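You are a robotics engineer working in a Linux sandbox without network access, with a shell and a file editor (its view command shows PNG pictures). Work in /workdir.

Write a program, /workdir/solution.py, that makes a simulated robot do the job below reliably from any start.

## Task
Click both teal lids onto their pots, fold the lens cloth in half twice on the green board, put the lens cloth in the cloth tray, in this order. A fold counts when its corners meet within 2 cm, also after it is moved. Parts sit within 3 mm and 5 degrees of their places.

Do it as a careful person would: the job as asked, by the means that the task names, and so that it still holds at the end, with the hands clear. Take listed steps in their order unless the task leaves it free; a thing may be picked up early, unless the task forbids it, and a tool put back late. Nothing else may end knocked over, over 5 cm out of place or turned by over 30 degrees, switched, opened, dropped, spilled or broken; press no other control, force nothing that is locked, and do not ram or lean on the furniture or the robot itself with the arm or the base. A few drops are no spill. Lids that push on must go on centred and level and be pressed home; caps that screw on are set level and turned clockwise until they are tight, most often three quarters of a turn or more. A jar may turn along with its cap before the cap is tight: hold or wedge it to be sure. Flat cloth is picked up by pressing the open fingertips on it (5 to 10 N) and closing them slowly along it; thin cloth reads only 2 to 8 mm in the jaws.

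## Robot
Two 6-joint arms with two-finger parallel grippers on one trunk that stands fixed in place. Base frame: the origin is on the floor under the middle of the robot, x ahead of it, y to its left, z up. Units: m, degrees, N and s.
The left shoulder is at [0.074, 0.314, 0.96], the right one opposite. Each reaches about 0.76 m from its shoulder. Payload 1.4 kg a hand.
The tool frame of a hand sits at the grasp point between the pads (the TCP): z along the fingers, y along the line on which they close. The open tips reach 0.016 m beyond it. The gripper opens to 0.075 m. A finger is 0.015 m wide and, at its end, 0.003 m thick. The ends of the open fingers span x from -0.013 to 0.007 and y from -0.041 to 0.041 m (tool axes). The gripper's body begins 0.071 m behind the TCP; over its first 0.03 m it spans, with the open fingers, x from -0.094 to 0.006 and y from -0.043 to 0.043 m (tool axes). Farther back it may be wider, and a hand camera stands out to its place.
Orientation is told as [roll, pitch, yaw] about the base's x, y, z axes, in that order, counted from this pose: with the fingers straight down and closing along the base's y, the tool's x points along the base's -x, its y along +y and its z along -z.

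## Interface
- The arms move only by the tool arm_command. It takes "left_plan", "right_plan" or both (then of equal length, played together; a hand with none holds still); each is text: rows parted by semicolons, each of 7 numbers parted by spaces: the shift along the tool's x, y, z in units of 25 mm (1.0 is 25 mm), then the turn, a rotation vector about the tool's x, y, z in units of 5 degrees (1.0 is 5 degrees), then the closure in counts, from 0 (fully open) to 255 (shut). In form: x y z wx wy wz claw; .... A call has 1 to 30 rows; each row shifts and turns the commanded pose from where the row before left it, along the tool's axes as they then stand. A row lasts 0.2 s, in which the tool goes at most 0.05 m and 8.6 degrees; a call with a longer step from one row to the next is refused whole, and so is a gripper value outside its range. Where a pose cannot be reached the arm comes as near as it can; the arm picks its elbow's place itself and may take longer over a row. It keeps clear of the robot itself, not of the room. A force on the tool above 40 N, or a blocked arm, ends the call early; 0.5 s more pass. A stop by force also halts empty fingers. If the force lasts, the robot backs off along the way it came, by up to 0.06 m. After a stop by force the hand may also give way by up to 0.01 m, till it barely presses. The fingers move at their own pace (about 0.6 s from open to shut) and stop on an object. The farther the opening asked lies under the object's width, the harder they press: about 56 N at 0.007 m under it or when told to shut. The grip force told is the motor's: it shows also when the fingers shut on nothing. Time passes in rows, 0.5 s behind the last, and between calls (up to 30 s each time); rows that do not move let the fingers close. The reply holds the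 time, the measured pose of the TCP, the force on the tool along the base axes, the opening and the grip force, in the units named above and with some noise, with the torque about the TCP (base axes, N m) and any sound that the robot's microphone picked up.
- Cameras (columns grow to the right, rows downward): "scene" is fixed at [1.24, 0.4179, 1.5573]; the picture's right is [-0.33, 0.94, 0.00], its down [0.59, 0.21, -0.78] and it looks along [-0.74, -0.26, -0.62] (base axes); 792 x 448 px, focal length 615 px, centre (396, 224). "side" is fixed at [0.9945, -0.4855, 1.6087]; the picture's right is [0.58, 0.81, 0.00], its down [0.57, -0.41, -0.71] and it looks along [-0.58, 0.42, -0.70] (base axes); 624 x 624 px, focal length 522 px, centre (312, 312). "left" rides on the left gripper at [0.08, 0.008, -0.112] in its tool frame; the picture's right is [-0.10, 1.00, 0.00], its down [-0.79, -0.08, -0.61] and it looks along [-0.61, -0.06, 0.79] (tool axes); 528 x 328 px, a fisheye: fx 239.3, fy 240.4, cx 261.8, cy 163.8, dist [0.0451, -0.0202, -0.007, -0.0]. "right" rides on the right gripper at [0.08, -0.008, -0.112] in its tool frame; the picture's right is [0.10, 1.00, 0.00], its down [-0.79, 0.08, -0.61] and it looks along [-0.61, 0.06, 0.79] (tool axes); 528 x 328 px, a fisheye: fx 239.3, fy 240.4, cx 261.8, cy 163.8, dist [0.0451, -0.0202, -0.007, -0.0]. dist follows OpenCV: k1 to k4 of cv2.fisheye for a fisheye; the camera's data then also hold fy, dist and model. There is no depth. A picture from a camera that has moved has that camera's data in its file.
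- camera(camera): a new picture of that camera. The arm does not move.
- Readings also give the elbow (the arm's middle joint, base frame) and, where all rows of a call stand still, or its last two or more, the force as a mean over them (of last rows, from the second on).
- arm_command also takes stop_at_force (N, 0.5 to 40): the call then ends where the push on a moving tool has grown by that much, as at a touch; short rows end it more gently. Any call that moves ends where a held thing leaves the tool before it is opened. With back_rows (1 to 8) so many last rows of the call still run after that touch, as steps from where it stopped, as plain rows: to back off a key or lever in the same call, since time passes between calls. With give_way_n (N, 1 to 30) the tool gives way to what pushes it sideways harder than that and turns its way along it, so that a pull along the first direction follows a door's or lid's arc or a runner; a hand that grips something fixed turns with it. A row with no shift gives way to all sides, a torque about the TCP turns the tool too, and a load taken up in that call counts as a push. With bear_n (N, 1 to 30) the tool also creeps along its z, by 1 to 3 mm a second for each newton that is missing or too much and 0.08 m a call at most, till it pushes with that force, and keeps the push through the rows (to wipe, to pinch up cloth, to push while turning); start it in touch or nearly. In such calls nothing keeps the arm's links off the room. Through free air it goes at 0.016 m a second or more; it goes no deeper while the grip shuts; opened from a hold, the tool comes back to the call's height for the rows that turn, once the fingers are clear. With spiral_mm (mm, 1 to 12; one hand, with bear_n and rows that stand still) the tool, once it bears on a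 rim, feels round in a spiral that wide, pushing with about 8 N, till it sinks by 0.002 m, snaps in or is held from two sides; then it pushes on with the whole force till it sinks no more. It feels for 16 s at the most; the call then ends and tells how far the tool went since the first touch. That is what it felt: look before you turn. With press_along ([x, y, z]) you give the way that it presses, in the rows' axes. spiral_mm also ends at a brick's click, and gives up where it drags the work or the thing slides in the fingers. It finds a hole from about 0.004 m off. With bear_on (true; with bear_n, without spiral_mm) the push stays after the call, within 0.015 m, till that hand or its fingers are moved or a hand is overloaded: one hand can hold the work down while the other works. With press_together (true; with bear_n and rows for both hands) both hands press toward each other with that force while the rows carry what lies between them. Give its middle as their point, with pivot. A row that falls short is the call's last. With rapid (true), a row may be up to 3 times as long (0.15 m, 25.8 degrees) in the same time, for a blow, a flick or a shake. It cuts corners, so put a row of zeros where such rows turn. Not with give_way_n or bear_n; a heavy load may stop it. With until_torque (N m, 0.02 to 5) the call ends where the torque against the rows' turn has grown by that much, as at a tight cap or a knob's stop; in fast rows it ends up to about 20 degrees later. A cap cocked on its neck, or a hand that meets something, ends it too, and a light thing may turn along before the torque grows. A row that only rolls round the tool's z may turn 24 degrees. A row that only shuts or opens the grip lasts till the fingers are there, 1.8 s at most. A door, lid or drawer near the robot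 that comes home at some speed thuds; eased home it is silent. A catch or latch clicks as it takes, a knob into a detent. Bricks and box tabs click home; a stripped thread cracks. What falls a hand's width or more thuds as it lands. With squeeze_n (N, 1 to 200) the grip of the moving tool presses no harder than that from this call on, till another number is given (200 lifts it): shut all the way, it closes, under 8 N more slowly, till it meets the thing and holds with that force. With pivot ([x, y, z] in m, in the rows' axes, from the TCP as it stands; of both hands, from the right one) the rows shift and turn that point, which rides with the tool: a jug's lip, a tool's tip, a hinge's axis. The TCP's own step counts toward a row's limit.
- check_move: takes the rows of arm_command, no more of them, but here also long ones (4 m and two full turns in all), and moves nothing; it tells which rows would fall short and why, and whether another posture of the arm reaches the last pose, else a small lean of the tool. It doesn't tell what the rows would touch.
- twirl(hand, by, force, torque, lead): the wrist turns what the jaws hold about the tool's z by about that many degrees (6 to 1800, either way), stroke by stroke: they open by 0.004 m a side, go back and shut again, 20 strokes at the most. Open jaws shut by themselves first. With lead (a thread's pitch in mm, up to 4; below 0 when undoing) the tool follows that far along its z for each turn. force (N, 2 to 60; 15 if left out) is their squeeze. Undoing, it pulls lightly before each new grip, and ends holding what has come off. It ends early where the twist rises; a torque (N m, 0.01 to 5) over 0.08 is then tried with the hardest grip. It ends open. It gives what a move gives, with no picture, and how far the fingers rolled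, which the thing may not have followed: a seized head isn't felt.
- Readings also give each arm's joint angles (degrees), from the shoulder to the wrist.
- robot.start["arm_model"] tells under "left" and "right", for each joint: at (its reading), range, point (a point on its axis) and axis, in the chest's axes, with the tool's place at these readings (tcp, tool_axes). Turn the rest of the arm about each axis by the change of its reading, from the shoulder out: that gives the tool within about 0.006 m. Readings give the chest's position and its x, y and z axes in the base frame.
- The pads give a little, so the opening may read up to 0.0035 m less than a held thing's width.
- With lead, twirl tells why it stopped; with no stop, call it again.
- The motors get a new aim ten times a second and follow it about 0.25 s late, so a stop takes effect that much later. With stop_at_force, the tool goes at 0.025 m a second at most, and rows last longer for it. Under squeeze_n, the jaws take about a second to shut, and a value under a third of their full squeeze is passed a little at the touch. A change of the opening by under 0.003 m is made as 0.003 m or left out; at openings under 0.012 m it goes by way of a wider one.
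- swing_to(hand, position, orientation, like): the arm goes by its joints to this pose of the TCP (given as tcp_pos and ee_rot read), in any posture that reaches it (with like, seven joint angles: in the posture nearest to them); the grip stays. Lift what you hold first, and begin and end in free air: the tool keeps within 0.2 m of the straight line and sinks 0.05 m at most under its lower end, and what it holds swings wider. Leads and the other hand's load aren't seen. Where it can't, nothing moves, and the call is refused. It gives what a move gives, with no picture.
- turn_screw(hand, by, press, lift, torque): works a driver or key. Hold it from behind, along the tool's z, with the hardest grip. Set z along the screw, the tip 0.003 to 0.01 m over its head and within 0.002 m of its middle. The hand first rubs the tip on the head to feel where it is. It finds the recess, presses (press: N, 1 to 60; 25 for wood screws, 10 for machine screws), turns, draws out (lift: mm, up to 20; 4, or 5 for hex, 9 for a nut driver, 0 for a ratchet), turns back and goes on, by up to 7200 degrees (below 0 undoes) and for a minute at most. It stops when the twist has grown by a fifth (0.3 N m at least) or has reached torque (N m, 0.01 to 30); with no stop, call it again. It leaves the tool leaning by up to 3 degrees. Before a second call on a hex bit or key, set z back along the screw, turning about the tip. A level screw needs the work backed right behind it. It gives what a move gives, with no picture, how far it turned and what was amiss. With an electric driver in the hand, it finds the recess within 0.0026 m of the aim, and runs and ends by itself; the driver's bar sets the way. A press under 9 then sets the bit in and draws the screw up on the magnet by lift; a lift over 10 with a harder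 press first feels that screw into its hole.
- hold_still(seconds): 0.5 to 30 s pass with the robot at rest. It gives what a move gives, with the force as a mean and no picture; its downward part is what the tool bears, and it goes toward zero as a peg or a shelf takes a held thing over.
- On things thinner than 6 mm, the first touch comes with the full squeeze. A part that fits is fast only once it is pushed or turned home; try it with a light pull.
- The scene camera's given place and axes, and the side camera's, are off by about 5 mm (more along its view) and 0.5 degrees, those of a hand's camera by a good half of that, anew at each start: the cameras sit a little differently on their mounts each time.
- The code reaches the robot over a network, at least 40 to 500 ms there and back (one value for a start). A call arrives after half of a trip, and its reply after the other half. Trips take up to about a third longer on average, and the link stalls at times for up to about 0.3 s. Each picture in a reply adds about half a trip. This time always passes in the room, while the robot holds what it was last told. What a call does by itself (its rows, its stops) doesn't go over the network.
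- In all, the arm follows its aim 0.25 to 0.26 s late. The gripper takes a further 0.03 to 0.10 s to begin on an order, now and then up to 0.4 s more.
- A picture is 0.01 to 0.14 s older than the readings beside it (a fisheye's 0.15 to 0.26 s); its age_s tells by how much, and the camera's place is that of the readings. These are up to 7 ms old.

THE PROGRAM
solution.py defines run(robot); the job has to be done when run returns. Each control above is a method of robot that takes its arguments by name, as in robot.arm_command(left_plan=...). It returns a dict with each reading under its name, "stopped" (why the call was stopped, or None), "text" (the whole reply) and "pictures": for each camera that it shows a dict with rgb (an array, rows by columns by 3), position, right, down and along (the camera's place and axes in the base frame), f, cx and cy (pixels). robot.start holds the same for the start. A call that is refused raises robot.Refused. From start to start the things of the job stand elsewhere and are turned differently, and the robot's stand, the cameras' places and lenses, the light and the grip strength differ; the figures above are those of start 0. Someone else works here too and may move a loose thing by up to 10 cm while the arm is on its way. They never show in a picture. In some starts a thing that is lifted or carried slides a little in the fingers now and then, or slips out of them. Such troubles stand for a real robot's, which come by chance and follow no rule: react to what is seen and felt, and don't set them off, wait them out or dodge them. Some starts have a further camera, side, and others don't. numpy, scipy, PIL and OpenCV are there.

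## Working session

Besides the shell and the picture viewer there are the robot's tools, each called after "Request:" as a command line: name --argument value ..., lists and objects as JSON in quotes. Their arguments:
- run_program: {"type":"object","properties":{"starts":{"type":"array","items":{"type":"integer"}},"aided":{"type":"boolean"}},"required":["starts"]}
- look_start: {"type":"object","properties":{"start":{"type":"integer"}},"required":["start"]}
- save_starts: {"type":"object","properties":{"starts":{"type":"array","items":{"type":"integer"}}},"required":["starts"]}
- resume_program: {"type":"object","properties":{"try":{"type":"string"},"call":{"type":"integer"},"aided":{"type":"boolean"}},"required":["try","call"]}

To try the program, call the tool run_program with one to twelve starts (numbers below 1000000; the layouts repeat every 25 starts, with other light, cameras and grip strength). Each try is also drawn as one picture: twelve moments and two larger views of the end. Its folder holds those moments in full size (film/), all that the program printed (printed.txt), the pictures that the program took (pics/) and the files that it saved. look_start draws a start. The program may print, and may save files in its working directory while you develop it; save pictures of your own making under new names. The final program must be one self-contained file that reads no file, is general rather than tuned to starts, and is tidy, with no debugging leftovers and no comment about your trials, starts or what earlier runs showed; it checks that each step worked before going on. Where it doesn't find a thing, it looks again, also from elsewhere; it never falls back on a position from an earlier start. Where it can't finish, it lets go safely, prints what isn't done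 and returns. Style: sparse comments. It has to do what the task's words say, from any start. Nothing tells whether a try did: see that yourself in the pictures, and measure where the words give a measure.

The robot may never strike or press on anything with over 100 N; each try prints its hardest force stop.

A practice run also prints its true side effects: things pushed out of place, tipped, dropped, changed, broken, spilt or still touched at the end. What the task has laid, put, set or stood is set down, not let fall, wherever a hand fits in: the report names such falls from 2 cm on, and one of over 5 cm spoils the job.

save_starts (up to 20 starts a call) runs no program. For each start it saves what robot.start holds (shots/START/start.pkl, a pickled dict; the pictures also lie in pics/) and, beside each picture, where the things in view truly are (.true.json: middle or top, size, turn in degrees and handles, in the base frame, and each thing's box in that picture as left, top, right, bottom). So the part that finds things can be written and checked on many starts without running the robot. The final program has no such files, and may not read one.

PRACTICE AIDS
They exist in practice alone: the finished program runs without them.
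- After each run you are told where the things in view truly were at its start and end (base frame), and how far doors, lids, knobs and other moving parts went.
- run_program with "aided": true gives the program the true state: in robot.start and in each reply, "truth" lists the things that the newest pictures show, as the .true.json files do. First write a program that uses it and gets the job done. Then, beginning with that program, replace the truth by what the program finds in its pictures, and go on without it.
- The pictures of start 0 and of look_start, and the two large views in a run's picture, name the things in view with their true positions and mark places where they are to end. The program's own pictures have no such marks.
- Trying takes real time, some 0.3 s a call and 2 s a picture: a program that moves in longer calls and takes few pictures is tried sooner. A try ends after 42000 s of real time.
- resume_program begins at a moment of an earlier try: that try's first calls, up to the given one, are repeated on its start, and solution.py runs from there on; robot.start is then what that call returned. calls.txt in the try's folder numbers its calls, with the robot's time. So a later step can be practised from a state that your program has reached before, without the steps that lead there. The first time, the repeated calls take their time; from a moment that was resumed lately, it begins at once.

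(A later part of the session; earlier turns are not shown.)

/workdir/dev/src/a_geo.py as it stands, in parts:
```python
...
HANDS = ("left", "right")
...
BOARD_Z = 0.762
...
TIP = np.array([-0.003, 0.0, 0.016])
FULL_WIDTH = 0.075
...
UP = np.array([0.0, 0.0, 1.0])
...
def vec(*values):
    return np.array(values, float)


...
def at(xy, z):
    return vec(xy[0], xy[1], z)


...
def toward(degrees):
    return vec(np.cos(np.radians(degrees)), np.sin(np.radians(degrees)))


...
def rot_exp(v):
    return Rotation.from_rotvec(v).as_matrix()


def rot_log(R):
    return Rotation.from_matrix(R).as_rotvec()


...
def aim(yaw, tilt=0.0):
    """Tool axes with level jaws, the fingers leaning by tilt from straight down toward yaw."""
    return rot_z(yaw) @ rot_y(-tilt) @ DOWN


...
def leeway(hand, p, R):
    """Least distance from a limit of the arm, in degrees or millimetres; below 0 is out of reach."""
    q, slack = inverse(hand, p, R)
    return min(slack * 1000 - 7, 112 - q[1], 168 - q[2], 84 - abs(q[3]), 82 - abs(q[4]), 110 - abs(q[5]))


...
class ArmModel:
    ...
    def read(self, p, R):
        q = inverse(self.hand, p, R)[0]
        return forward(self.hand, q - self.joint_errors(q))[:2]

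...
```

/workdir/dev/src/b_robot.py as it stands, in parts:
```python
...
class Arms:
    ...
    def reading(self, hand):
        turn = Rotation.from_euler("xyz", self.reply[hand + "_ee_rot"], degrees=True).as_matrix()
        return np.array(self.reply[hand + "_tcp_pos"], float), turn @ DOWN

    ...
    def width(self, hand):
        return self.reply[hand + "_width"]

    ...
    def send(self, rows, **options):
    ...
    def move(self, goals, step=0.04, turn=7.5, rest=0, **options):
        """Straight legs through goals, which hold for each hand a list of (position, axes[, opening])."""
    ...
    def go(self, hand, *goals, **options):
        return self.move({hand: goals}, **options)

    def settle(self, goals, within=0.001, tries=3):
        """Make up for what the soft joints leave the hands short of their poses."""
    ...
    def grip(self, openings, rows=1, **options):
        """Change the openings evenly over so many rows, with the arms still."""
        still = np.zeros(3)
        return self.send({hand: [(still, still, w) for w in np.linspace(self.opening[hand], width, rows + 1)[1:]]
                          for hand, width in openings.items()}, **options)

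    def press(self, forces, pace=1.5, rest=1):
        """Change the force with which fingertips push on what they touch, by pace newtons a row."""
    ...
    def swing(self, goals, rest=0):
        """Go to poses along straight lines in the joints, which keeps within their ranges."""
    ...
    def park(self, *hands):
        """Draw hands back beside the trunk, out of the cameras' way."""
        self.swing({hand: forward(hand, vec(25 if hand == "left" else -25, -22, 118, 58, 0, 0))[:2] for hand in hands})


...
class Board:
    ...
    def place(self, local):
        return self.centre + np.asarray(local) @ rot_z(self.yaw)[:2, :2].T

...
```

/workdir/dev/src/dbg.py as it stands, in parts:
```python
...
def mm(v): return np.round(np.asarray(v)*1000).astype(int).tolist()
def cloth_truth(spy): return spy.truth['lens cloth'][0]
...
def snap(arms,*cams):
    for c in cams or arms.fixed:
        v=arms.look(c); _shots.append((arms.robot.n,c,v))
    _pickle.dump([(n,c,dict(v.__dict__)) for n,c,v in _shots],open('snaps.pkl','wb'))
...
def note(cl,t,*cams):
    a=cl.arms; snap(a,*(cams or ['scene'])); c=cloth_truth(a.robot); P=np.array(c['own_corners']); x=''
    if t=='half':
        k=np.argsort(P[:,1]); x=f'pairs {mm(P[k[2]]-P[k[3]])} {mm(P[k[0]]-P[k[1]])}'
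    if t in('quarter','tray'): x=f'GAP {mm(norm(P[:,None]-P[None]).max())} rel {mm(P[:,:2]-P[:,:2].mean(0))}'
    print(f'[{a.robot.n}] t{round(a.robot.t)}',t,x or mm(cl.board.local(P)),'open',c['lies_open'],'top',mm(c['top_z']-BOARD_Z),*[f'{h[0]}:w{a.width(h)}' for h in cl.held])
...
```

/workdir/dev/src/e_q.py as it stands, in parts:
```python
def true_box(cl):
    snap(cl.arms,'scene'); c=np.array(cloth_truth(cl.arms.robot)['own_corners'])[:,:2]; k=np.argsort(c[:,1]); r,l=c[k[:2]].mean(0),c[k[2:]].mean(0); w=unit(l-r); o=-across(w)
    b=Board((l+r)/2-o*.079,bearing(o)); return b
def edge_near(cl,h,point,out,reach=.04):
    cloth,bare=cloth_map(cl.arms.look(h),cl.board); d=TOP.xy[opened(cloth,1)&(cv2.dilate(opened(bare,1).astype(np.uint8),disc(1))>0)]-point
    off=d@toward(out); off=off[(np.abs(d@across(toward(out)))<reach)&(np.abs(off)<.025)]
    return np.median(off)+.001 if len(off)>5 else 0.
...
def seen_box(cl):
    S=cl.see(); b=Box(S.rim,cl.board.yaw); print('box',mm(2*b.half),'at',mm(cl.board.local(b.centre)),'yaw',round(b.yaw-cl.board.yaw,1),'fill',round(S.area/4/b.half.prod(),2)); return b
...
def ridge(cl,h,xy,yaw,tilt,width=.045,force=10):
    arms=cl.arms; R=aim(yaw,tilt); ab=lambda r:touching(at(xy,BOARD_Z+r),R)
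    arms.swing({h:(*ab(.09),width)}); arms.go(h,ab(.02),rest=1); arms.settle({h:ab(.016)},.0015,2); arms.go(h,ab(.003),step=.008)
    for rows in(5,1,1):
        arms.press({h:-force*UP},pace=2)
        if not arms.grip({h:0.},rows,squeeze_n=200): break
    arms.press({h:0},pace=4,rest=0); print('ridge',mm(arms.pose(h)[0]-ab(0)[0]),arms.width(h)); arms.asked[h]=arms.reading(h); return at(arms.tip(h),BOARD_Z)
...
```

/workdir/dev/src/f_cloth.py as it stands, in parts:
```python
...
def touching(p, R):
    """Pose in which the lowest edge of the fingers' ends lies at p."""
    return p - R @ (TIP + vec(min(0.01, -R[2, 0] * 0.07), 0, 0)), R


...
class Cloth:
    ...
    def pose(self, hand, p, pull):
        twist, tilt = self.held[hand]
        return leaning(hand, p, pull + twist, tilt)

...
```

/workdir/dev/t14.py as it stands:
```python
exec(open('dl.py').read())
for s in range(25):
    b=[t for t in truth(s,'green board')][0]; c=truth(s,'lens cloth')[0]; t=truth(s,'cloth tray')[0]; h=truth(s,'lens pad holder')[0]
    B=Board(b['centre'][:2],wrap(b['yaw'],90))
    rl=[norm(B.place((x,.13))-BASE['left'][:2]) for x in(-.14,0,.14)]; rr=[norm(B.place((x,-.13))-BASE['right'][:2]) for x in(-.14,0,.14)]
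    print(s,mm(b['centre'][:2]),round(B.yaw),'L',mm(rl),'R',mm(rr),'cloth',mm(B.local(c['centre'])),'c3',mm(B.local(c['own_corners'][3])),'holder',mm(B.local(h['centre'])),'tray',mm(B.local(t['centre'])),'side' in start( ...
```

```bash
cd /workdir/dev; cat src/c_lids.py; python3 t14.py; cat /workdir/shots/4/pics/000_scene.true.json | head -80
```

```text
# ---------------------------------------------------------------- finding lids, pots and the tray

LID_RADIUS, LID_HEIGHT = 0.026, 0.013
POT_RADIUS, POT_Z, POT_GAP = 0.0222, 0.798, 0.080
LOOSE_Z, HOME_Z = TABLE_Z + LID_HEIGHT, 0.803
LEFT_SIDE = Plan((0.25, -0.2), (0.78, 0.6), 0.002)


class Tray(Board):
    half = vec(0.115, 0.115)
    floor, rim = 0.754, 0.770


def stencil(plan, reach):
    size = int(reach / plan.cell)
    return (np.indices((2 * size + 1,) * 2)[::-1].transpose(1, 2, 0) - size) * plan.cell


def mean_under(image, weights):
    return cv2.filter2D(np.asarray(image, np.float32), -1, weights / np.abs(weights).sum(),
                        borderType=cv2.BORDER_CONSTANT)


def find_tray(view):
    """The square that is grey within and wood without."""
    image, seen = BENCH.draw(view, view.smooth(), 0.76)
    grey, offsets = np.clip(hues(image)[1], -0.35, 0.0) * seen, stencil(BENCH, 0.2)
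    best, tray = 0.12, None
    for yaw in range(-45, 45, 3):
        beyond = Tray((0, 0), yaw).beyond(offsets)
        bands = [((low < beyond) & (beyond < high)) * 1.0 for low, high in ((-0.025, 0), (0, 0.02))]
        shares = [mean_under(seen, band) for band in bands]
        inner, outer = (mean_under(grey, band) / (share + 0.05) for band, share in zip(bands, shares))
        score = (inner - outer) * (np.minimum(*shares) > 0.5) * (inner > -0.15) * (BENCH.xy[..., 1] > 0.15)
        if score.max() > best:
            best, tray = score.max(), Tray(BENCH.xy.reshape(-1, 2)[score.argmax()], yaw)
    return tray


def round_tops(view, z, radius, coloured):
    """Middles of the plain round tops of that size and colour at height z, the clearest first."""
    image, seen = LEFT_SIDE.draw(view, view.smooth(), z)
    offsets = stencil(LEFT_SIDE, radius + 0.006)
    ring = np.exp(-((norm(offsets) - radius) / LEFT_SIDE.cell) ** 2)
    core = (norm(offsets) < radius - 0.005) * 1.0
    gx, gy = (cv2.Sobel(np.log(image + 6), -1, *order) / 8 * seen[..., None] for order in ((1, 0), (0, 1)))
    xx, xy, yy = ((a * b).sum(-1) for a, b in ((gx, gx), (gx, gy), (gy, gy)))
    energy = xx + yy + 0.003
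    nx, ny = unit(offsets).transpose(2, 0, 1)
    edges = mean_under((xx - yy) / energy, ring * (nx * nx - ny * ny)) + mean_under(2 * xy / energy, ring * nx * ny)
    score = (edges * 2 / np.pi - mean_under(1 - 0.003 / energy, core)) * seen * coloured(*hues(mean_under(image, core)))
    tops = (score == ndimage.maximum_filter(score, 19)) & (score > 0.34)
    return list(LEFT_SIDE.xy[tops][np.argsort(-score[tops])])


def lids_in(view, z=LOOSE_Z):
    return round_tops(view, z, LID_RADIUS, lambda a, b: a > 0.15)


def pots_in(view):
    return round_tops(view, POT_Z, POT_RADIUS, lambda a, b: (np.abs(a) < 0.17) & (b > -0.22))


def fit_round(view, top, axes, radius, height, spread):
    """Fit a short cylinder's rims to edges; returns its top's middle, its axes and the share of rim found.

    spread tells how far it may lie from the guess along its three axes (m) and about its first two (radians).
    """
    image = view.smooth(0.6)
    outward = np.c_[toward(np.arange(0, 360, 4)).T, np.zeros(90)]
    facing = outward[outward[:, :2] @ unit((axes.T @ (view.p - top))[:2]) > (0.4 if height else 1)]
    own = np.r_[radius * outward, radius * facing - height * UP]
    ahead = own + 0.001 * np.cross(UP, np.r_[outward, facing])

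    def pose(x):
        return top + axes @ (x[:3] * spread[:3]), axes @ rot_exp(np.r_[x[3:] * spread[3:], 0])

    def pixels(x, points=own):
        p, R = pose(x)
        return view.pixel(p + points @ R.T)

    x = np.zeros(5)
    for reach in (6, 4, 2.5, 2):
        guess, steps = pixels(x), np.arange(-reach, reach + 0.01, 0.25)
        normal = unit(pixels(x, ahead) - guess)[:, ::-1] * vec(-1, 1)
        lines, half = guess[:, None] + steps[:, None] * normal[:, None], 0.5 * normal[:, None]
        slope = norm(np.stack([view.sample(image[..., k], lines + half) - view.sample(image[..., k], lines - half)
                               for k in range(3)], -1))
        nearest = steps[(slope * np.exp(-0.5 * (steps / reach) ** 2)).argmax(1)]
        slope *= np.abs(steps - nearest[:, None]) < 0.8
        offset = steps[slope.argmax(1)]
        found = (np.abs(offset) < reach - 0.1) & (slope.max(1) > 3) & view.inside(guess)

        def misses(x):
            return (((pixels(x) - guess) * normal).sum(1) - offset) * found

        x = least_squares(lambda x: np.r_[reach / 4 * np.arctan(4 * misses(x) / reach), 0.7 * x], x).x
    return (*pose(x), np.mean(found & (np.abs(misses(x)) < 0.8)))


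def close_up(view, near, z, lid):
    """Top of the lid or bare pot that a hand's picture shows nearest to where it was thought to be."""
    size = (LID_RADIUS, LID_HEIGHT) if lid else (POT_RADIUS, 0)
    for xy in sorted(lids_in(view, z) if lid else pots_in(view), key=lambda xy: norm(xy - near)):
        top, _, share = fit_round(view, at(xy, z), np.eye(3), *size, vec(0.008, 0.008, 0.005, 0.01, 0.01))
        print('   close_up', lid, mm(top), round(share, 2))  # DEBUG
        if share > 0.6 and abs(top[2] - z) < 0.016 and norm(xy - near) < 0.15:
            return top if lid else view.on_level(view.pixel(top), z)
    return None


def views(arms, hand, places):
    """Pictures from the fixed cameras with the hand out of their way, then from the hand over these places."""
    arms.park(hand)
    for name in arms.fixed:
        yield arms.look(name)
    for xy in places:
        arms.swing({hand: overhead(arms, hand, at(xy, TABLE_Z), 0.32)}, rest=2)
        yield arms.look(hand)


def overhead(arms, hand, target, height):
    """A pose in reach from which the hand's camera sees target from as straight above as it can."""
    shift, turn = arms.models[hand].camera_mount()
    now, clear = inverse(hand, *arms.aimed(hand))[0], unit(vec(0, -0.38, 1))
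    own = np.c_[vec(1, 0, 0), np.cross(clear, vec(1, 0, 0)), clear]
    for back in np.arange(0, 0.5, 0.03):
        eye = target + at(-back * toward(heading(hand, target)), height)
        along, poses = unit(target - eye), []
        for yaw in range(-180, 180, 15):
            right = unit(np.cross(at(toward(yaw), 0), along))
            R = np.c_[right, np.cross(along, right), along] @ own.T @ turn.T
            if leeway(hand, eye - R @ shift, R) > 2:
                poses.append((eye - R @ shift, R))
        if poses:
            return min(poses, key=lambda pose: np.abs(inverse(hand, *pose)[0] - now).max())
    raise Trouble("a place to be looked at is out of reach")


LEFT_PLACES = [(0.47, 0.2), (0.42, 0.35), (0.45, 0.05), (0.6, 0.25), (0.47, 0.5)]


def search(arms, hand, places, finder, what):
    for view in views(arms, hand, places):
        found = finder(view)
        if found is not None:
            return found
    raise Trouble(what + " could not be found")


# ---------------------------------------------------------------- putting the lids on

class Lids:
    """Takes each lid with the left hand, leaning as far as its pot's distance asks, and presses it home."""

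    hand = "left"
    OPEN = 0.068

    def __init__(self, arms, board):
        self.arms, self.board = arms, board
        self.home, self.taken_from = [], None

    def run(self):
        for _ in range(8):
            pot, lid, others = self.survey()
            tilt = next((t for t in range(20, 38, 2) if self.reaches(pot, t, 2)), 38)
            held = self.take(at(lid, self.board.height(lid) + LID_HEIGHT), tilt, others)
            if held and self.put_on(held, pot, tilt) and len(self.home) == 2:
                return
        raise Trouble("a lid would not go onto its pot")

    def reaches(self, pot, tilt, margin):
        R = aim(heading(self.hand, pot), tilt)
        return all(leeway(self.hand, *self.over(at(pot, z), R)) > margin for z in (HOME_Z, HOME_Z + 0.075))

    def survey(self):
        """The farthest bare pot, a loose lid, and the other things near them."""
        pots = lids = []
        for view in views(self.arms, self.hand, LEFT_PLACES):
            bare, tops = pots_in(view), lids_in(view, HOME_Z)
            pairs = [(abs(norm(a - b) - POT_GAP), a, b) for a in bare for b in (tops if self.home else bare)]
            off, a, b = min(pairs, key=lambda pair: pair[0], default=(1, None, None))
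            if off < 0.008:
                pots = [a, b] if self.home else sorted([a, b], key=lambda p: -norm(p - BASE[self.hand][:2]))
                self.home = [b] * len(self.home)
            if pots:
                lids = lids or [xy for xy in lids_in(view) if all(
                    norm(view.on_level(view.pixel(at(xy, LOOSE_Z)), HOME_Z)[:2] - p) > 0.03 for p in self.home)]
            if lids:
                return pots[0], lids[0], pots + lids[1:]
        raise Trouble("a lid or its pot could not be found")

    @staticmethod
    def over(top, R):
        """Pose of the hand about a lid with that top, the fingers' ends just above its lower rim."""
        sunk = 0.005 * -R[2, 2] + 0.008 * abs(R[2, 0])
        return top + UP * (max(sunk - 0.0045, 0) - LID_HEIGHT / 2) - R @ vec(-0.001, 0, 0.011), R

    def free_aim(self, top, tilt, others):
        """Axes in reach that keep the fingers and the camera off the neighbours."""
        def merit(twist):
            p, R = self.over(top, aim(heading(self.hand, top) + twist, tilt))
            gaps = [0.012]
            for part, size in (((0, 0.04, 0.01), 0.006), ((0, -0.04, 0.01), 0.006), ((0.08, 0, -0.112), 0.04)):
                point = p + R @ part
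                if point[2] - size < HOME_Z:
                    gaps += [norm(point[:2] - xy) - LID_RADIUS - size for xy in others]
                if point[2] - size < BOARD_Z and self.board.beyond(top) > 0:
                    gaps.append(self.board.beyond(point) - size)
            reach = min(leeway(self.hand, p + UP * rise, R) for rise in (0, 0.08))
            return min(reach, 1) + 1000 * min(gaps) - abs(twist) / 40

        return aim(heading(self.hand, top) + max(range(-90, 91, 15), key=merit), tilt)

    def take(self, top, tilt, others):
        """Grip a lid; returns its top's middle and its axes in the tool frame."""
        arms, hand = self.arms, self.hand
        for _ in range(3):
            R = self.free_aim(top, tilt, others)
            arms.swing({hand: (*self.over(top + 0.08 * UP, R), self.OPEN)}, rest=2)
            seen = close_up(arms.look(hand), top[:2], top[2], lid=True)
            if seen is None:
                return None
            moved, top = norm(seen - top) > 0.02, seen
            if moved:
                continue
            arms.go(hand, self.over(top + 0.02 * UP, R), step=0.03, rest=1)
            seen = close_up(arms.look(hand), top[:2], top[2], lid=True)
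            if seen is not None and norm(seen - top) < 0.01:
                break
            arms.go(hand, self.over(top + 0.08 * UP, R))
        else:
            return None
        top = self.taken_from = seen
        arms.settle({hand: self.over(top + 0.015 * UP, R)}, 0.002, 1)
        arms.go(hand, self.over(top, R), step=0.01, rest=1)
        p, Q = arms.pose(hand)
        say_hand(arms, hand, 'at lid'); print('   off', mm(p - self.over(top, R)[0]))  # DEBUG
        arms.grip({hand: 0.0}, squeeze_n=38)
        arms.go(hand, self.over(top + 0.03 * UP, R), self.over(at(top, 0.865), R), step=0.025, rest=1)
        if self.holding():
            return Q.T @ (top - p) * vec(1, 0, 1), Q.T @ rot_z(bearing(Q[:, 1]) - 90)
        arms.grip({hand: self.OPEN})
        return None

    def holding(self):
        return 0.044 < self.arms.width(self.hand) < 0.056

    def in_hand(self, view, held):
        """Where the lid sits in the fingers now; it may have slid."""
        p, R = view.tool
        fits = []
        for shift in ((0, 0, 0), (4, 0, 0), (-4, 0, 0), (0, 0, 4), (0, 0, -4), (9, 0, 0), (-9, 0, 0)):
            fits.append(fit_round(view, p + R @ (held[0] + held[1] @ shift / 1000), R @ held[1], LID_RADIUS,
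                                  LID_HEIGHT, vec(0.003, 0.003, 0.003, 0.01, 0.1)))
            if fits[-1][2] > 0.7:
                break
        top, axes, share = max(fits, key=lambda fit: fit[2])
        print('   in hand', mm(held[0]), mm(R.T @ (top - p)), np.round(np.degrees(rot_log((R @ held[1]).T @ axes)), 1), round(share, 2), len(fits))  # DEBUG
        return (R.T @ (top - p), R.T @ axes) if share > 0.5 else held

    def put_on(self, held, pot, tilt):
        arms, hand = self.arms, self.hand
        target = at(pot, POT_Z)

        def holding_at(rise):
            R = rot_z(heading(hand, target)) @ held[1].T
            return target + UP * (HOME_Z - POT_Z + rise) - R @ held[0], R

        for _ in range(5):
            arms.go(hand, holding_at(0.075), step=0.03, rest=2)
            if not self.holding():
                break
            view = arms.look(hand)
            held, seen = self.in_hand(view, held), close_up(view, target[:2], POT_Z, lid=False)
            if seen is None:
                target[:2] = self.find_pot_again(target)
                continue
            moved, target = norm(seen[:2] - target[:2]) > 0.015, seen
            if not self.reaches(target, tilt, -5):
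                break
            if moved:
                continue
            arms.go(hand, holding_at(0.016), step=0.025, rest=1)
            arms.settle({hand: holding_at(0.014)}, 0.0007)
            arms.heard = ""
            arms.go(hand, holding_at(0), step=0.005)
            arms.press({hand: -4 * UP})
            p, R = arms.pose(hand)
            gap = (p + R @ held[0])[2] - holding_at(0)[0][2] - (holding_at(0)[1] @ held[0])[2]
            say_hand(arms, hand, 'set'); print('   gap', mm(gap), mm(p - holding_at(0)[0]), arms.robot.lids())  # DEBUG
            if gap < 0.0045 and self.holding():
                self.press_home((12, 19))
                arms.grip({hand: self.OPEN - 0.004})
                arms.go(hand, holding_at(0.07), step=0.025, rest=2)
                return self.check(target, tilt)
            arms.press({hand: 0})
        self.put_down(held)
        return False

    def find_pot_again(self, target):
        for name in self.arms.fixed:
            for xy in pots_in(self.arms.look(name)):
                if norm(xy - target[:2]) < 0.15:
                    return xy
        return target[:2] - 0.03 * toward(heading(self.hand, target))

    def press_home(self, forces):
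        """Press in steps till the lid snaps; leaning a little with the fingers spares the soft wrist."""
        arms, hand = self.arms, self.hand
        along = unit(-UP + np.clip(-arms.pose(hand)[1][:, 0][2] - 0.18, 0, 0.2) * at(toward(heading(hand, arms.tip(hand))), 0))
        for force in forces:
            stopped = arms.press({hand: force * along}, pace=2, rest=2)
            say_hand(arms, hand, f'press {force} {arms.heard}')  # DEBUG
            if stopped or "snap" in arms.heard:
                break
        arms.press({hand: 0}, pace=4)

    def check(self, target, tilt):
        """After a click the lid has to be seen on its pot; without one it is pressed again from above."""
        arms, hand = self.arms, self.hand
        top = close_up(arms.look(hand), target[:2], HOME_Z, lid=True)
        if top is None or norm(top[:2] - target[:2]) > 0.02:
            return False
        if "snap" not in arms.heard:
            R = aim(heading(hand, top), tilt)
            arms.go(hand, (*with_tip_at(top + 0.03 * UP, R), 0.02), with_tip_at(top + 0.006 * UP, R), step=0.015)
            arms.settle({hand: with_tip_at(top + 0.006 * UP, R)}, 0.002, 1)
            self.press_home((19, 25, 31, 37))
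            arms.go(hand, with_tip_at(top + 0.06 * UP, R))
            if "snap" not in arms.heard:
                print("A lid was pressed as hard as is safe, but no click was heard.")
        self.home.append(target[:2])
        return True

    def put_down(self, held):
        """Set a lid that would not go on back where it lay."""
        arms, hand = self.arms, self.hand
        if self.holding():
            top = self.taken_from
            R = rot_z(heading(hand, top)) @ held[1].T
            arms.go(hand, (at(top, 0.87) - R @ held[0], R), (top - R @ held[0], R), step=0.025, rest=1)
        arms.grip({hand: self.OPEN})
        p, R = arms.aimed(hand)
        arms.go(hand, (at(p, 0.87), R))
0 [494, -7] -2 L [345, 473, 606] R [335, 459, 591] cloth [-14, -302] c3 [-126, -222] holder [50, 288] tray [-64, 586] True
1 [519, -55] -2 L [391, 515, 646] R [337, 469, 605] cloth [-62, -384] c3 [-164, -320] holder [42, 264] tray [-52, 506] True
2 [541, 52] 1 L [360, 493, 629] R [408, 532, 662] cloth [-71, -360] c3 [-201, -323] holder [35, 257] tray [-62, 514] True
3 [461, -84] -1 L [364, 477, 601] R [273, 408, 545] cloth [-48, -321] c3 [-148, -263] holder [31, 288] tray [-80, 561] True
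4 [468, -102] 6 L [384, 480, 593] R [287, 427, 567] cloth [-82, -301] c3 [-176, -183] holder [74, 309] tray [-25, 558] True
5 [454, -82] 5 L [359, 458, 575] R [277, 415, 554] cloth [-56, -334] c3 [-104, -199] holder [52, 299] tray [12, 540] True
6 [501, -119] 1 L [417, 525, 646] R [307, 446, 586] cloth [-21, -281] c3 [-84, -209] holder [68, 282] tray [-43, 510] True
7 [566, -145] -3 L [484, 602, 728] R [361, 500, 639] cloth [-57, -266] c3 [-152, -212] holder [9, 306] tray [-63, 553] True
8 [514, -88] -2 L [407, 526, 654] R [322, 457, 594] cloth [-25, -313] c3 [-91, -198] holder [24, 283] tray [-55, 530] True
9 [524, -128] -1 L [440, 553, 677] R [325, 464, 603] cloth [-46, -260] c3 [-136, -193] holder [18, 281] tray [-55, 559] True
10 [500, 39] -3 L [331, 466, 603] R [365, 481, 608] cloth [0, -315] c3 [-88, -251] holder [18, 283] tray [-53, 503] True
11 [504, -162] -3 L [450, 560, 681] R [298, 437, 577] cloth [-17, -330] c3 [-97, -234] holder [53, 313] tray [-51, 518] True
12 [511, -67] -7 L [395, 524, 657] R [320, 447, 581] cloth [6, -304] c3 [-123, -263] holder [4, 301] tray [-123, 500] True
13 [518, -159] -4 L [458, 571, 695] R [310, 449, 589] cloth [-17, -284] c3 [-133, -224] holder [28, 305] tray [-62, 555] True
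14 [469, -78] 4 L [367, 471, 590] R [290, 428, 567] cloth [-76, -277] c3 [-188, -215] holder [57, 318] tray [14, 546] True
15 [561, -125] 0 L [466, 581, 706] R [364, 503, 643] cloth [-77, -292] c3 [-202, -222] holder [64, 300] tray [-41, 539] True
16 [469, -115] 1 L [392, 497, 615] R [276, 415, 554] cloth [-52, -294] c3 [-163, -205] holder [42, 287] tray [-47, 531] True
17 [567, -198] -6 L [520, 638, 763] R [354, 494, 634] cloth [18, -279] c3 [-66, -216] holder [14, 343] tray [-86, 550] True
18 [501, -21] -3 L [359, 487, 620] R [333, 459, 591] cloth [8, -285] c3 [-70, -210] holder [16, 277] tray [-38, 533] True
19 [461, -132] -4 L [398, 509, 632] R [257, 394, 532] cloth [-29, -323] c3 [-147, -269] holder [14, 308] tray [-85, 529] True
20 [520, -65] -5 L [400, 527, 659] R [331, 461, 595] cloth [-36, -289] c3 [-112, -229] holder [8, 305] tray [-102, 531] True
21 [546, -179] -3 L [491, 604, 726] R [339, 479, 619] cloth [-20, -330] c3 [-107, -252] holder [31, 285] tray [-27, 515] True
22 [494, -142] 1 L [429, 533, 650] R [297, 437, 577] cloth [-29, -328] c3 [-106, -265] holder [80, 319] tray [-16, 550] True
23 [446, -136] 0 L [393, 493, 609] R [248, 387, 527] cloth [-31, -308] c3 [-92, -202] holder [47, 303] tray [-46, 520] True
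24 [526, -183] 0 L [481, 585, 701] R [326, 466, 606] cloth [-61, -331] c3 [-138, -234] holder [44, 277] tray [-65, 531] True
{"time_s": 0.0, "things": [{"name": "lens pad holder", "centre": [0.509, 0.213, 0.774], "size": [0.14, 0.06, 0.048], "yaw": 112.0, "tilt": 0, "foot_top_z": [0.75, 0.798], "box": [518, 211, 563, 265]}, {"name": "teal lid", "centre": [0.382, 0.276, 0.756], "size": [0.052, 0.052, 0.013], "yaw": -100.0, "tilt": 0, "foot_top_z": [0.75, 0.763], "box": [515, 188, 535, 205]}, {"name": "teal lid", "centre": [0.393, 0.153, 0.756], "size": [0.052, 0.052, 0.013], "yaw": -74.0, "tilt": 0, "foot_top_z": [0.75, 0.763], "box": [482, 209, 503, 228]}, {"name": "lens cloth", "centre": [0.418, -0.41, 0.772], "corners": [[0.511, -0.352, 0.784], [0.312, -0.302, 0.751], [0.305, -0.453, 0.764], [0.411, -0.51, 0.766]], "top_z": 0.813, "own_corners": [[0.516, -0.393, 0.751], [0.463, -0.47, 0.752], [0.437, -0.455, 0.792], [0.312, -0.302, 0.751]], "lies_open": 0.3, "box": [246, 279, 340, 377]}, {"name": "green board", "top": [0.468, -0.102, 0.762], "size": [0.36, 0.34], "yaw": -84.0}, {"name": "cloth tray", "top": [0.385, 0.45, 0.754], "size": [0.222, 0.222], "yaw": -92.0}, {"name": "cloth tray", "centre": [0.385, 0.45, 0.76], "size": [0.23, 0.23, 0.02], "yaw": -92.0, "tilt": 0, "foot_top_z": [0.75, 0.77], "box": [514, 131, 635, 216]}, {"name": "green board", "centre": [0.468, -0.102, 0.756], "size": [0.36, 0.34, 0.012], "yaw": -84.0, "tilt": 0, "foot_top_z": [0.75, 0.762], "box": [321, 205, 537, 395]}, {"name": "memory chip", "centre": [0.604, 0.594, 0.757], "size": [0.036, 0.016, 0.008], "yaw": -90.0, "tilt": 0, "foot_top_z": [0.753, 0.76], "box": [666, 196, 679, 206]}, {"name": "microchip", "centre": [0.604, 0.646, 0.757], "size": [0.036, 0.016, 0.008], "yaw": -90.0, "tilt":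 0, "foot_top_z": [0.753, 0.76], "box": [677, 188, 691, 197]}]}
```

```bash
cd /workdir/dev; cat >> src/e_q.py <<'EOF'
def hard(cl,forces=(20,32),tilt=20):
    arms=cl.arms; b=true_box(cl)
    for f,s in zip(forces,(1,-1)):
        xy=b.place((.06,s*.12)); P=ridge(cl,'right',xy,b.yaw,tilt,.04,f)
        arms.go('right',touching(P+.07*UP,aim(b.yaw,tilt)),step=.02,rest=2); snap(arms,'scene','side'); print(f,mm(np.array(cloth_truth(arms.robot)['own_corners'])[:,2]-BOARD_Z),arms.width('right'))
        arms.go('right',touching(P+.01*UP,aim(b.yaw,tilt)),step=.02); arms.grip({'right':.04}); arms.go('right',touching(P+.08*UP,aim(b.yaw,tilt)))
EOF
./x 'hard(cl)'
```

```text
built
```

Request:
resume_program --try "041_start4" --call 80 --aided true

```text
start 4: the program ran to its end; ended at 206 s after 32 calls; force stops 0; side effects: none; picture: runs/060_start4/film.png
truly, at the start (base frame, m): lens pad holder middle [0.509, 0.213, 0.774], turned 112.0 degrees; teal lid middle [0.382, 0.276, 0.756], turned -100.0 degrees; teal lid middle [0.393, 0.153, 0.756], turned -74.0 degrees; lens cloth middle [0.418, -0.41, 0.772], its own corners [[0.516, -0.393, 0.751], [0.463, -0.47, 0.752], [0.437, -0.455, 0.792], [0.312, -0.302, 0.751]], 30% lying open; green board top [0.468, -0.102, 0.762], turned -84.0 degrees; cloth tray top [0.385, 0.45, 0.754], turned -92.0 degrees; cloth tray middle [0.385, 0.45, 0.76], turned -92.0 degrees; green board middle [0.468, -0.102, 0.756], turned -84.0 degrees; memory chip middle [0.604, 0.594, 0.757], turned -90.0 degrees; microchip middle [0.604, 0.646, 0.757], turned -90.0 degrees
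truly, at the end (base frame, m): lens pad holder middle [0.509, 0.213, 0.774], turned 112.0 degrees; teal lid middle [0.382, 0.276, 0.756], turned -100.0 degrees; teal lid middle [0.393, 0.153, 0.756], turned -74.0 degrees; lens cloth middle [0.432, -0.112, 0.765], its own corners [[0.51, 0.044, 0.763], [0.475, 0.052, 0.763], [0.498, -0.264, 0.763], [0.519, -0.254, 0.769]], 53% lying open; green board top [0.468, -0.102, 0.762], turned -84.0 degrees; cloth tray top [0.385, 0.45, 0.754], turned -92.0 degrees; green board middle [0.468, -0.102, 0.756], turned -84.0 degrees; relay middle [0.599, -0.396, 0.765], turned -82.0 degrees; relay middle [0.635, -0.391, 0.765], turned -82.0 degrees; terminal block middle [0.607, -0.438, 0.76], turned -82.0 degrees; open parts tray middle [0.625, -0.435, 0.767], turned -82.0 degrees; water bottle middle [0.748, -0.312, 0.864], turned -125.0 degrees; terminal block middle [0.639, -0.433, 0.76], turned -82.0 degrees; cloth tray middle [0.385, 0.45, 0.76], turned -92.0 degrees; capacitor middle [0.614, -0.479, 0.77], turned -82.0 degrees; bottle cap middle [0.748, -0.312, 0.971], turned -125.0 degrees
ridge [1, 2, 10] 0.002
20 [34, 1, 1, 1] 0.002
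ridge [-2, -2, 5] 0.002
32 [1, 1, 1, 52] 0.002
```

```bash
cd /workdir/dev; cat >> src/e_q.py <<'EOF'
def rolled(p,yaw,tilt,roll,axis=None):
    return touching(p,rot_exp(at(toward(yaw if axis is None else axis),0)*np.radians(roll))@aim(yaw,tilt))
def ask(cl,G,w=.04):
    arms=cl.arms; plans={}
    for h,gs in G.items():
        p,R=arms.asked[h]; rows=[]
        for g in gs:
            P,Q=arms.models[h].read(*g[:2]); rows.append(' '.join(f'{v:.4f}' for v in np.r_[R.T@(P-p)/.025,np.degrees(rot_log(R.T@Q))/5])+f' {round(255*(1-(g[2] if len(g)>2 else w)/FULL_WIDTH))}'); p,R=P,Q
        plans[h+'_plan']=';'.join(rows)
    return arms.robot.check_move(**plans)
def scan(cl):
    b=true_box(cl); C,M=at(b.place((-.074,0)),BOARD_Z+.003),at(b.place((.076,0)),BOARD_Z+.003); Y=at(toward(b.yaw+90),0); seen=set()
    for yl,tl in((0,20),(0,38),(-25,25)):
      for tr in(10,28):
        out=[]
        for rl_,rr in((0,0),(-25,0),(-40,0),(-55,0),(0,25),(0,40),(0,55),(-25,25)):
            l,r=rolled(C,b.yaw+yl,tl,rl_,b.yaw),rolled(M,b.yaw,tr,rr)
            t=ask(cl,{'left':[(l[0]+.1*UP+.1*Y,l[1]),l],'right':[(r[0]+.1*UP-.1*Y,r[1]),r]})['text']
            out.append(f"{rl_}/{rr}:{round(min(leeway('left',*l),leeway('right',*r)))}:{len(t)}")
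            if len(seen)<3 and len(t)//30 not in seen: seen.add(len(t)//30); print(t[:500])
        print(yl,tl,tr,*out)
EOF
./x 'scan(cl)'
```

```text
built
```

Request:
resume_program --try "041_start4" --call 80 --aided true

```text
start 4: the program ran to its end; ended at 162 s after 49 calls; force stops 0; side effects: none; picture: runs/061_start4/film.png
truly, at the start (base frame, m): lens pad holder middle [0.509, 0.213, 0.774], turned 112.0 degrees; teal lid middle [0.382, 0.276, 0.756], turned -100.0 degrees; teal lid middle [0.393, 0.153, 0.756], turned -74.0 degrees; lens cloth middle [0.418, -0.41, 0.772], its own corners [[0.516, -0.393, 0.751], [0.463, -0.47, 0.752], [0.437, -0.455, 0.792], [0.312, -0.302, 0.751]], 30% lying open; green board top [0.468, -0.102, 0.762], turned -84.0 degrees; cloth tray top [0.385, 0.45, 0.754], turned -92.0 degrees; cloth tray middle [0.385, 0.45, 0.76], turned -92.0 degrees; green board middle [0.468, -0.102, 0.756], turned -84.0 degrees; memory chip middle [0.604, 0.594, 0.757], turned -90.0 degrees; microchip middle [0.604, 0.646, 0.757], turned -90.0 degrees
truly, at the end (base frame, m): lens pad holder middle [0.509, 0.213, 0.774], turned 112.0 degrees; teal lid middle [0.382, 0.276, 0.756], turned -100.0 degrees; teal lid middle [0.393, 0.153, 0.756], turned -74.0 degrees; lens cloth middle [0.415, -0.111, 0.764], its own corners [[0.475, 0.052, 0.764], [0.475, 0.052, 0.763], [0.498, -0.264, 0.763], [0.499, -0.262, 0.764]], 50% lying open; green board top [0.468, -0.102, 0.762], turned -84.0 degrees; cloth tray top [0.385, 0.45, 0.754], turned -92.0 degrees; cloth tray middle [0.385, 0.45, 0.76], turned -92.0 degrees; antistatic bag middle [0.33, -0.66, 0.761], turned -100.0 degrees; relay middle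 [0.599, -0.396, 0.765], turned -82.0 degrees; antistatic bag middle [0.5, -0.635, 0.77], turned -78.0 degrees; terminal block middle [0.607, -0.438, 0.76], turned -82.0 degrees; capacitor middle [0.614, -0.479, 0.77], turned -82.0 degrees; open parts tray middle [0.625, -0.435, 0.767], turned -82.0 degrees; relay middle [0.635, -0.391, 0.765], turned -82.0 degrees; green board middle [0.468, -0.102, 0.756], turned -84.0 degrees; terminal block middle [0.639, -0.433, 0.76], turned -82.0 degrees
every row is in reach
0 20 10 0/0:36:21 -25/0:37:21 -40/0:37:21 -55/0:36:21 0/25:36:21 0/40:36:21 0/55:29:21 -25/25:49:21
left hand would fall short: row 2 (row 2: the arm would meet the other arm; short by 0.06 m and 0.0 degrees; another posture of the arm reaches the last pose)
right hand would fall short: row 2 (row 2: the arm would meet the other arm; short by 0.061 m and 0.0 degrees; another posture of the arm reaches the last pose)
left hand would fall short: row 2 (row 2: the arm would meet the other arm; short by 0.01 m and 0.0 degrees; another posture of the arm reaches the last pose)
0 20 28 0/0:36:319 -25/0:49:158 -40/0:47:21 -55/0:36:21 0/25:36:320 0/40:36:159 0/55:36:21 -25/25:49:21
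0 38 10 0/0:37:21 -25/0:37:21 -40/0:37:21 -55/0:22:21 0/25:46:21 0/40:44:21 0/55:29:21 -25/25:45:21
0 38 28 0/0:46:21 -25/0:45:21 -40/0:42:21 -55/0:22:21 0/25:46:21 0/40:46:21 0/55:37:21 -25/25:45:21
-25 25 10 0/0:37:21 -25/0:37:21 -40/0:37:21 -55/0:17:21 0/25:52:21 0/40:44:21 0/55:29:21 -25/25:52:21
-25 25 28 0/0:54:320 -25/0:56:21 -40/0:44:21 -55/0:17:21 0/25:54:159 0/40:51:21 0/55:37:21 -25/25:56:21
```

```bash
cd /workdir/dev; cat >> src/e_q.py <<'EOF'
def shut(arms,hands,force=7):
    for rows in(5,1,1):
        arms.press({h:-force*UP for h in hands},pace=2)
        if not arms.grip({h:0. for h in hands},rows,squeeze_n=200): break
    arms.press({h:0 for h in hands},pace=4,rest=0)
    for h in hands: arms.asked[h]=arms.reading(h)
def under(cl,b,drag=.012,inset=.004,tilt=25,w=.04,off=0,pics=True):
    arms=cl.arms; h='right'; R=aim(b.yaw,tilt); X=at(toward(b.yaw),0); E=at(b.place((.079,off)),BOARD_Z); ab=lambda x,r:touching(E+x*X+r*UP,R); S=lambda:pics and snap(arms,h)
    arms.swing({h:(*ab(-.008,.09),w)}); arms.go(h,ab(-.008,.02),rest=2); d=edge_near(cl,h,E[:2],b.yaw); E=E+d*X; print('edge',mm(d),end=' ')
    if drag:
        arms.settle({h:ab(-.009,.014)},.0015,2); arms.go(h,ab(-.009,.003),step=.008); arms.press({h:-3*UP}); print('on top',mm(arms.pose(h)[0]-ab(-.009,0)[0]),end=' '); S()
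        arms.send({h:[(arms.asked[h][1].T@(-X*(drag+.004)/4),np.zeros(3),w)]*4}); print('dragged',mm(arms.pose(h)[0]-ab(-.009,0)[0]),end=' '); S()
        arms.press({h:0},pace=4,rest=0); arms.asked[h]=arms.reading(h); arms.go(h,ab(-.009-drag,.012),ab(-inset,.014),step=.01,rest=1)
    arms.settle({h:ab(-inset,.01)},.001,3); S(); arms.go(h,ab(-inset,.003),step=.008); arms.press({h:-5*UP},pace=2); print('on strip',mm(arms.pose(h)[0]-ab(-inset,0)[0]),end=' '); S()
    shut(arms,[h]); print(f'[{arms.robot.n}] shut',mm(arms.pose(h)[0]-ab(-inset,0)[0]),arms.width(h)); S()
    return arms.pose(h)[0]+R@(TIP+vec(.01,0,0))
def centre(cl,b,inset=.005,tilt=38,w=.04,off=0,yaw=0,pics=True):
    arms=cl.arms; h='left'; R=aim(b.yaw+yaw,tilt); X=at(toward(b.yaw),0); Y=at(toward(b.yaw+90),0); E=at(b.place((-.079,off)),BOARD_Z); ab=lambda r:touching(E+inset*X+r*UP,R)
    arms.swing({h:(ab(.06)[0]+.1*Y-.03*X,R,w)}); arms.go(h,(ab(.03)[0]-.02*X,R),rest=2); d=edge_near(cl,h,E[:2],b.yaw+180); E=E-d*X; print('crease',mm(d),end=' ')
    arms.go(h,ab(.016)); arms.settle({h:ab(.012)},.001,3); arms.go(h,ab(.003),step=.008); shut(arms,[h]); print(f'[{arms.robot.n}] shut',mm(arms.pose(h)[0]-ab(0)[0]),arms.width(h)); pics and snap(arms,h)
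    return arms.pose(h)[0]+R@(TIP+vec(.01,0,0))
def saddle(cl,b,P,end=.13,H=.18,pull=.004,tilts=(38,25),low=.01):
    arms=cl.arms; X=at(toward(b.yaw),0); Y=at(toward(b.yaw+90),0); R={h:aim(b.yaw,t) for h,t in zip(HANDS,tilts)}; far=end-1.3*H
    def V(pts,**k): return arms.move({h:[touching(at(P[h],BOARD_Z)+y*Y+z*UP+s*X*pull/2,R[h]) for y,z in pts] for h,s in(('left',-1),('right',1))},**{'step':.03,**k})
    V([(0,.04)],step=.015,rest=1); snap(arms,'scene'); V([(0,.11),(-.02,.19),(far,H+.01),(far,H)],rest=3); snap(arms,'scene','side')
    for ts in((.25,.5),(.75,1)): V([(far+(end-far)*t,H+(low-H)*t) for t in ts],rest=1); snap(arms,'scene')
    note(cl,'quarter','side'); arms.grip({h:.018 for h in HANDS},3); V([(end+.04,.025),(end+.04,.09)],step=.025); arms.park(*HANDS); note(cl,'quarter','scene','side'); seen_box(cl)
EOF
./x 'b=true_box(cl); P={"right":under(cl,b)}; P["left"]=centre(cl,b); saddle(cl,b,P)'
```

```text
built
```

Request:
resume_program --try "041_start4" --call 80 --aided true

```text
start 4: the program ran to its end; ended at 210 s after 50 calls; force stops 0; side effects: none; picture: runs/062_start4/film.png
truly, at the start (base frame, m): lens pad holder middle [0.509, 0.213, 0.774], turned 112.0 degrees; teal lid middle [0.382, 0.276, 0.756], turned -100.0 degrees; teal lid middle [0.393, 0.153, 0.756], turned -74.0 degrees; lens cloth middle [0.418, -0.41, 0.772], its own corners [[0.516, -0.393, 0.751], [0.463, -0.47, 0.752], [0.437, -0.455, 0.792], [0.312, -0.302, 0.751]], 30% lying open; green board top [0.468, -0.102, 0.762], turned -84.0 degrees; cloth tray top [0.385, 0.45, 0.754], turned -92.0 degrees; cloth tray middle [0.385, 0.45, 0.76], turned -92.0 degrees; green board middle [0.468, -0.102, 0.756], turned -84.0 degrees;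 memory chip middle [0.604, 0.594, 0.757], turned -90.0 degrees; microchip middle [0.604, 0.646, 0.757], turned -90.0 degrees
truly, at the end (base frame, m): lens pad holder middle [0.509, 0.213, 0.774], turned 112.0 degrees; teal lid middle [0.382, 0.276, 0.756], turned -100.0 degrees; teal lid middle [0.393, 0.153, 0.756], turned -74.0 degrees; lens cloth middle [0.415, -0.112, 0.764], its own corners [[0.477, 0.047, 0.763], [0.475, 0.052, 0.763], [0.498, -0.264, 0.763], [0.499, -0.261, 0.764]], 50% lying open; green board top [0.468, -0.102, 0.762], turned -84.0 degrees; cloth tray top [0.385, 0.45, 0.754], turned -92.0 degrees; cloth tray middle [0.385, 0.45, 0.76], turned -92.0 degrees; antistatic bag middle [0.33, -0.66, 0.761], turned -100.0 degrees; relay middle [0.599, -0.396, 0.765], turned -82.0 degrees; antistatic bag middle [0.5, -0.635, 0.77], turned -78.0 degrees; terminal block middle [0.607, -0.438, 0.76], turned -82.0 degrees; capacitor middle [0.614, -0.479, 0.77], turned -82.0 degrees; open parts tray middle [0.625, -0.435, 0.767], turned -82.0 degrees; relay middle [0.635, -0.391, 0.765], turned -82.0 degrees; green board middle [0.468, -0.102, 0.756], turned -84.0 degrees; terminal block middle [0.639, -0.433, 0.76], turned -82.0 degrees
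edge 6 on top [1, 2, 6] dragged [-3, 2, 7] on strip [0, 0, 4] [23] shut [-2, 0, 6] 0.0
crease -10 [32] shut [-26, 64, 74] 0.0
[43] t203 quarter GAP 317 rel [[-10, 154], [-12, 158], [11, -158], [12, -154]] open 0.5 top 18
[48] t210 quarter GAP 317 rel [[-10, 154], [-12, 158], [11, -158], [12, -154]] open 0.5 top 18
box [171, 324] at [-59, -5] yaw -1.0 fill 0.95
```

```bash
cd /workdir/dev; PX=260 python3 z.py 062 5 380 0.45
```

```text
(no output)
```

View /workdir/dev/s1.png

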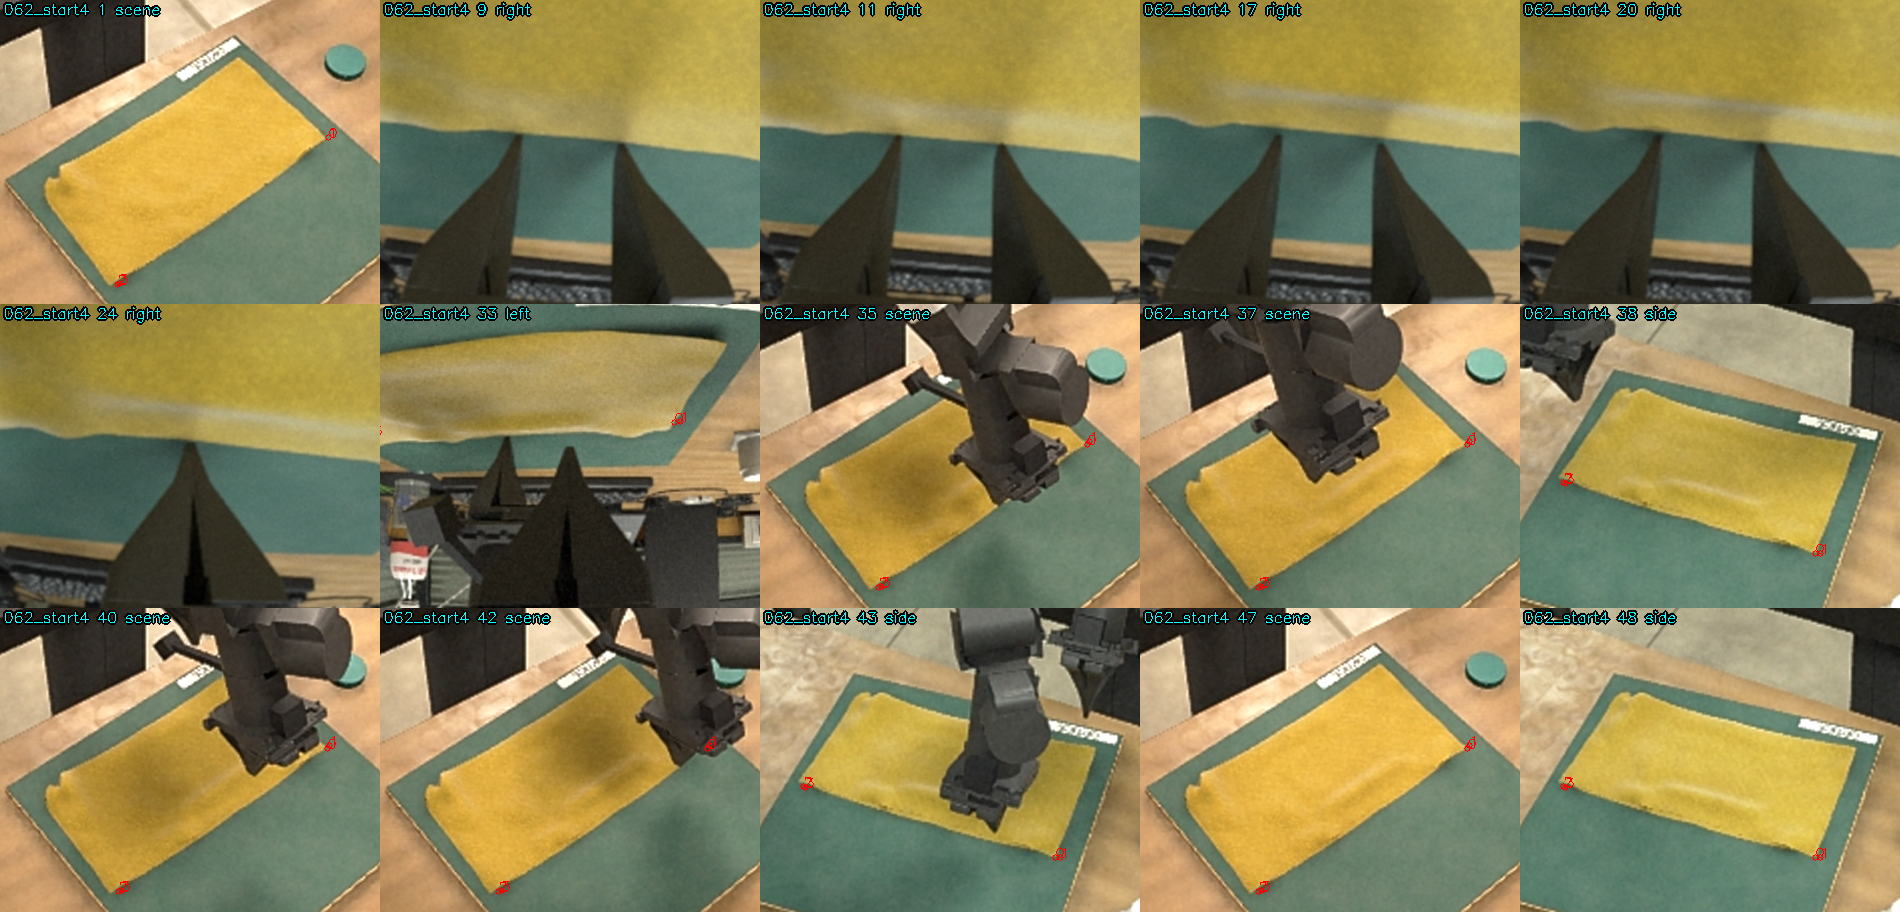

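```bash
cd /workdir/dev; cat lg.py | head -20; python3 lg.py 062_start4 24 33; cat zz.py; python3 zz.py 062_start4 9,11,20 500 90
```

```text
import json,sys
run,a,b=sys.argv[1],int(sys.argv[2]),int(sys.argv[3])
for l in open(f'/workdir/runs/{run}/log.jsonl'):
    d=json.loads(l)
    if a<=d['n']<=b and 'time' in d:
        print(d['n'],d['time'],d['args'],*[f"{h[0]} {d[h+'_tcp_pos']} F{d.get(h+'_mean force',d[h+'_force'])} w{d[h+'_width']} f{d[h+'_finger_force']}" for h in('left','right') if h+'_plan' in d['args']],d['stopped'] or '',d.get('heard',''))
25 188.3 {'left_plan': 14} l [0.2998, -0.0099, 0.8339] F[-0.5, 1.9, 0.7] w0.0401 f0.0  
26 189.2 {'left_plan': 5} l [0.3048, -0.0324, 0.8277] F[0.2, 2.4, 0.6] w0.0401 f0.0  
28 190.2 {'left_plan': 3} l [0.3056, -0.0338, 0.8276] F[-0.2, 1.4, -0.1] w0.0401 f0.0  
29 191.1 {'left_plan': 13} l [0.3056, -0.0338, 0.8276] F[0.5, 0.8, 0.3] w0.0401 f0.0  
30 191.8 {'left_plan': 5} l [0.3056, -0.0339, 0.8276] F[-1.0, 0.4, -0.5] w0.0401 f0.0  
31 193.8 {'left_plan': 5, 'squeeze_n': 200} l [0.3059, -0.0346, 0.827] F[0.43, 0.45, 0.49] w0.0 f40.3  
32 194.8 {'left_plan': 2} l [0.3185, -0.0448, 0.8456] F[-0.6, 0.8, 0.5] w0.0 f40.7  
exec(open('dl.py').read())
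# zz.py run ns size px: hand pictures zoomed about the fingertips, with the board's edge drawn
run=sys.argv[1]; ns=[int(v) for v in sys.argv[2].split(',')]; S=int(sys.argv[3]); px=float(sys.argv[4]); ims=[]
L={d['n']:d for d in map(json.loads,open(f'../runs/{run}/log.jsonl'))}; tip=None
for n,cam,v in snaps(run):
    if cam in HANDS: tip=v.tool[0]+v.tool[1]@TIP
    if n not in ns: continue
    u=v.pixel(tip); k=S/px*(1 if cam in HANDS else 2.2); o=vec(S/2,S*.4)
    im=cv2.warpAffine(v.rgb,np.c_[k*np.eye(2),o-k*u],(S,int(S*.8)),flags=cv2.INTER_CUBIC)
    b=[t for t in L[n]['truth'] if t['name']=='green board'][0]; B=Board(b['centre'][:2],wrap(b['yaw'],90))
    for x in np.arange(-.17,.17,.01): cv2.circle(im,tuple(np.round((v.pixel(at(B.place((x,-.18)),BOARD_Z))-u)*k+o).astype(int).tolist()),1,(255,0,0),-1)
    cv2.circle(im,tuple(o.astype(int).tolist()),2,(0,255,255),-1)
    ims.append(label(im,f'{n} {cam}'))
grid(ims,min(4,len(ims)),'s1.png')
```

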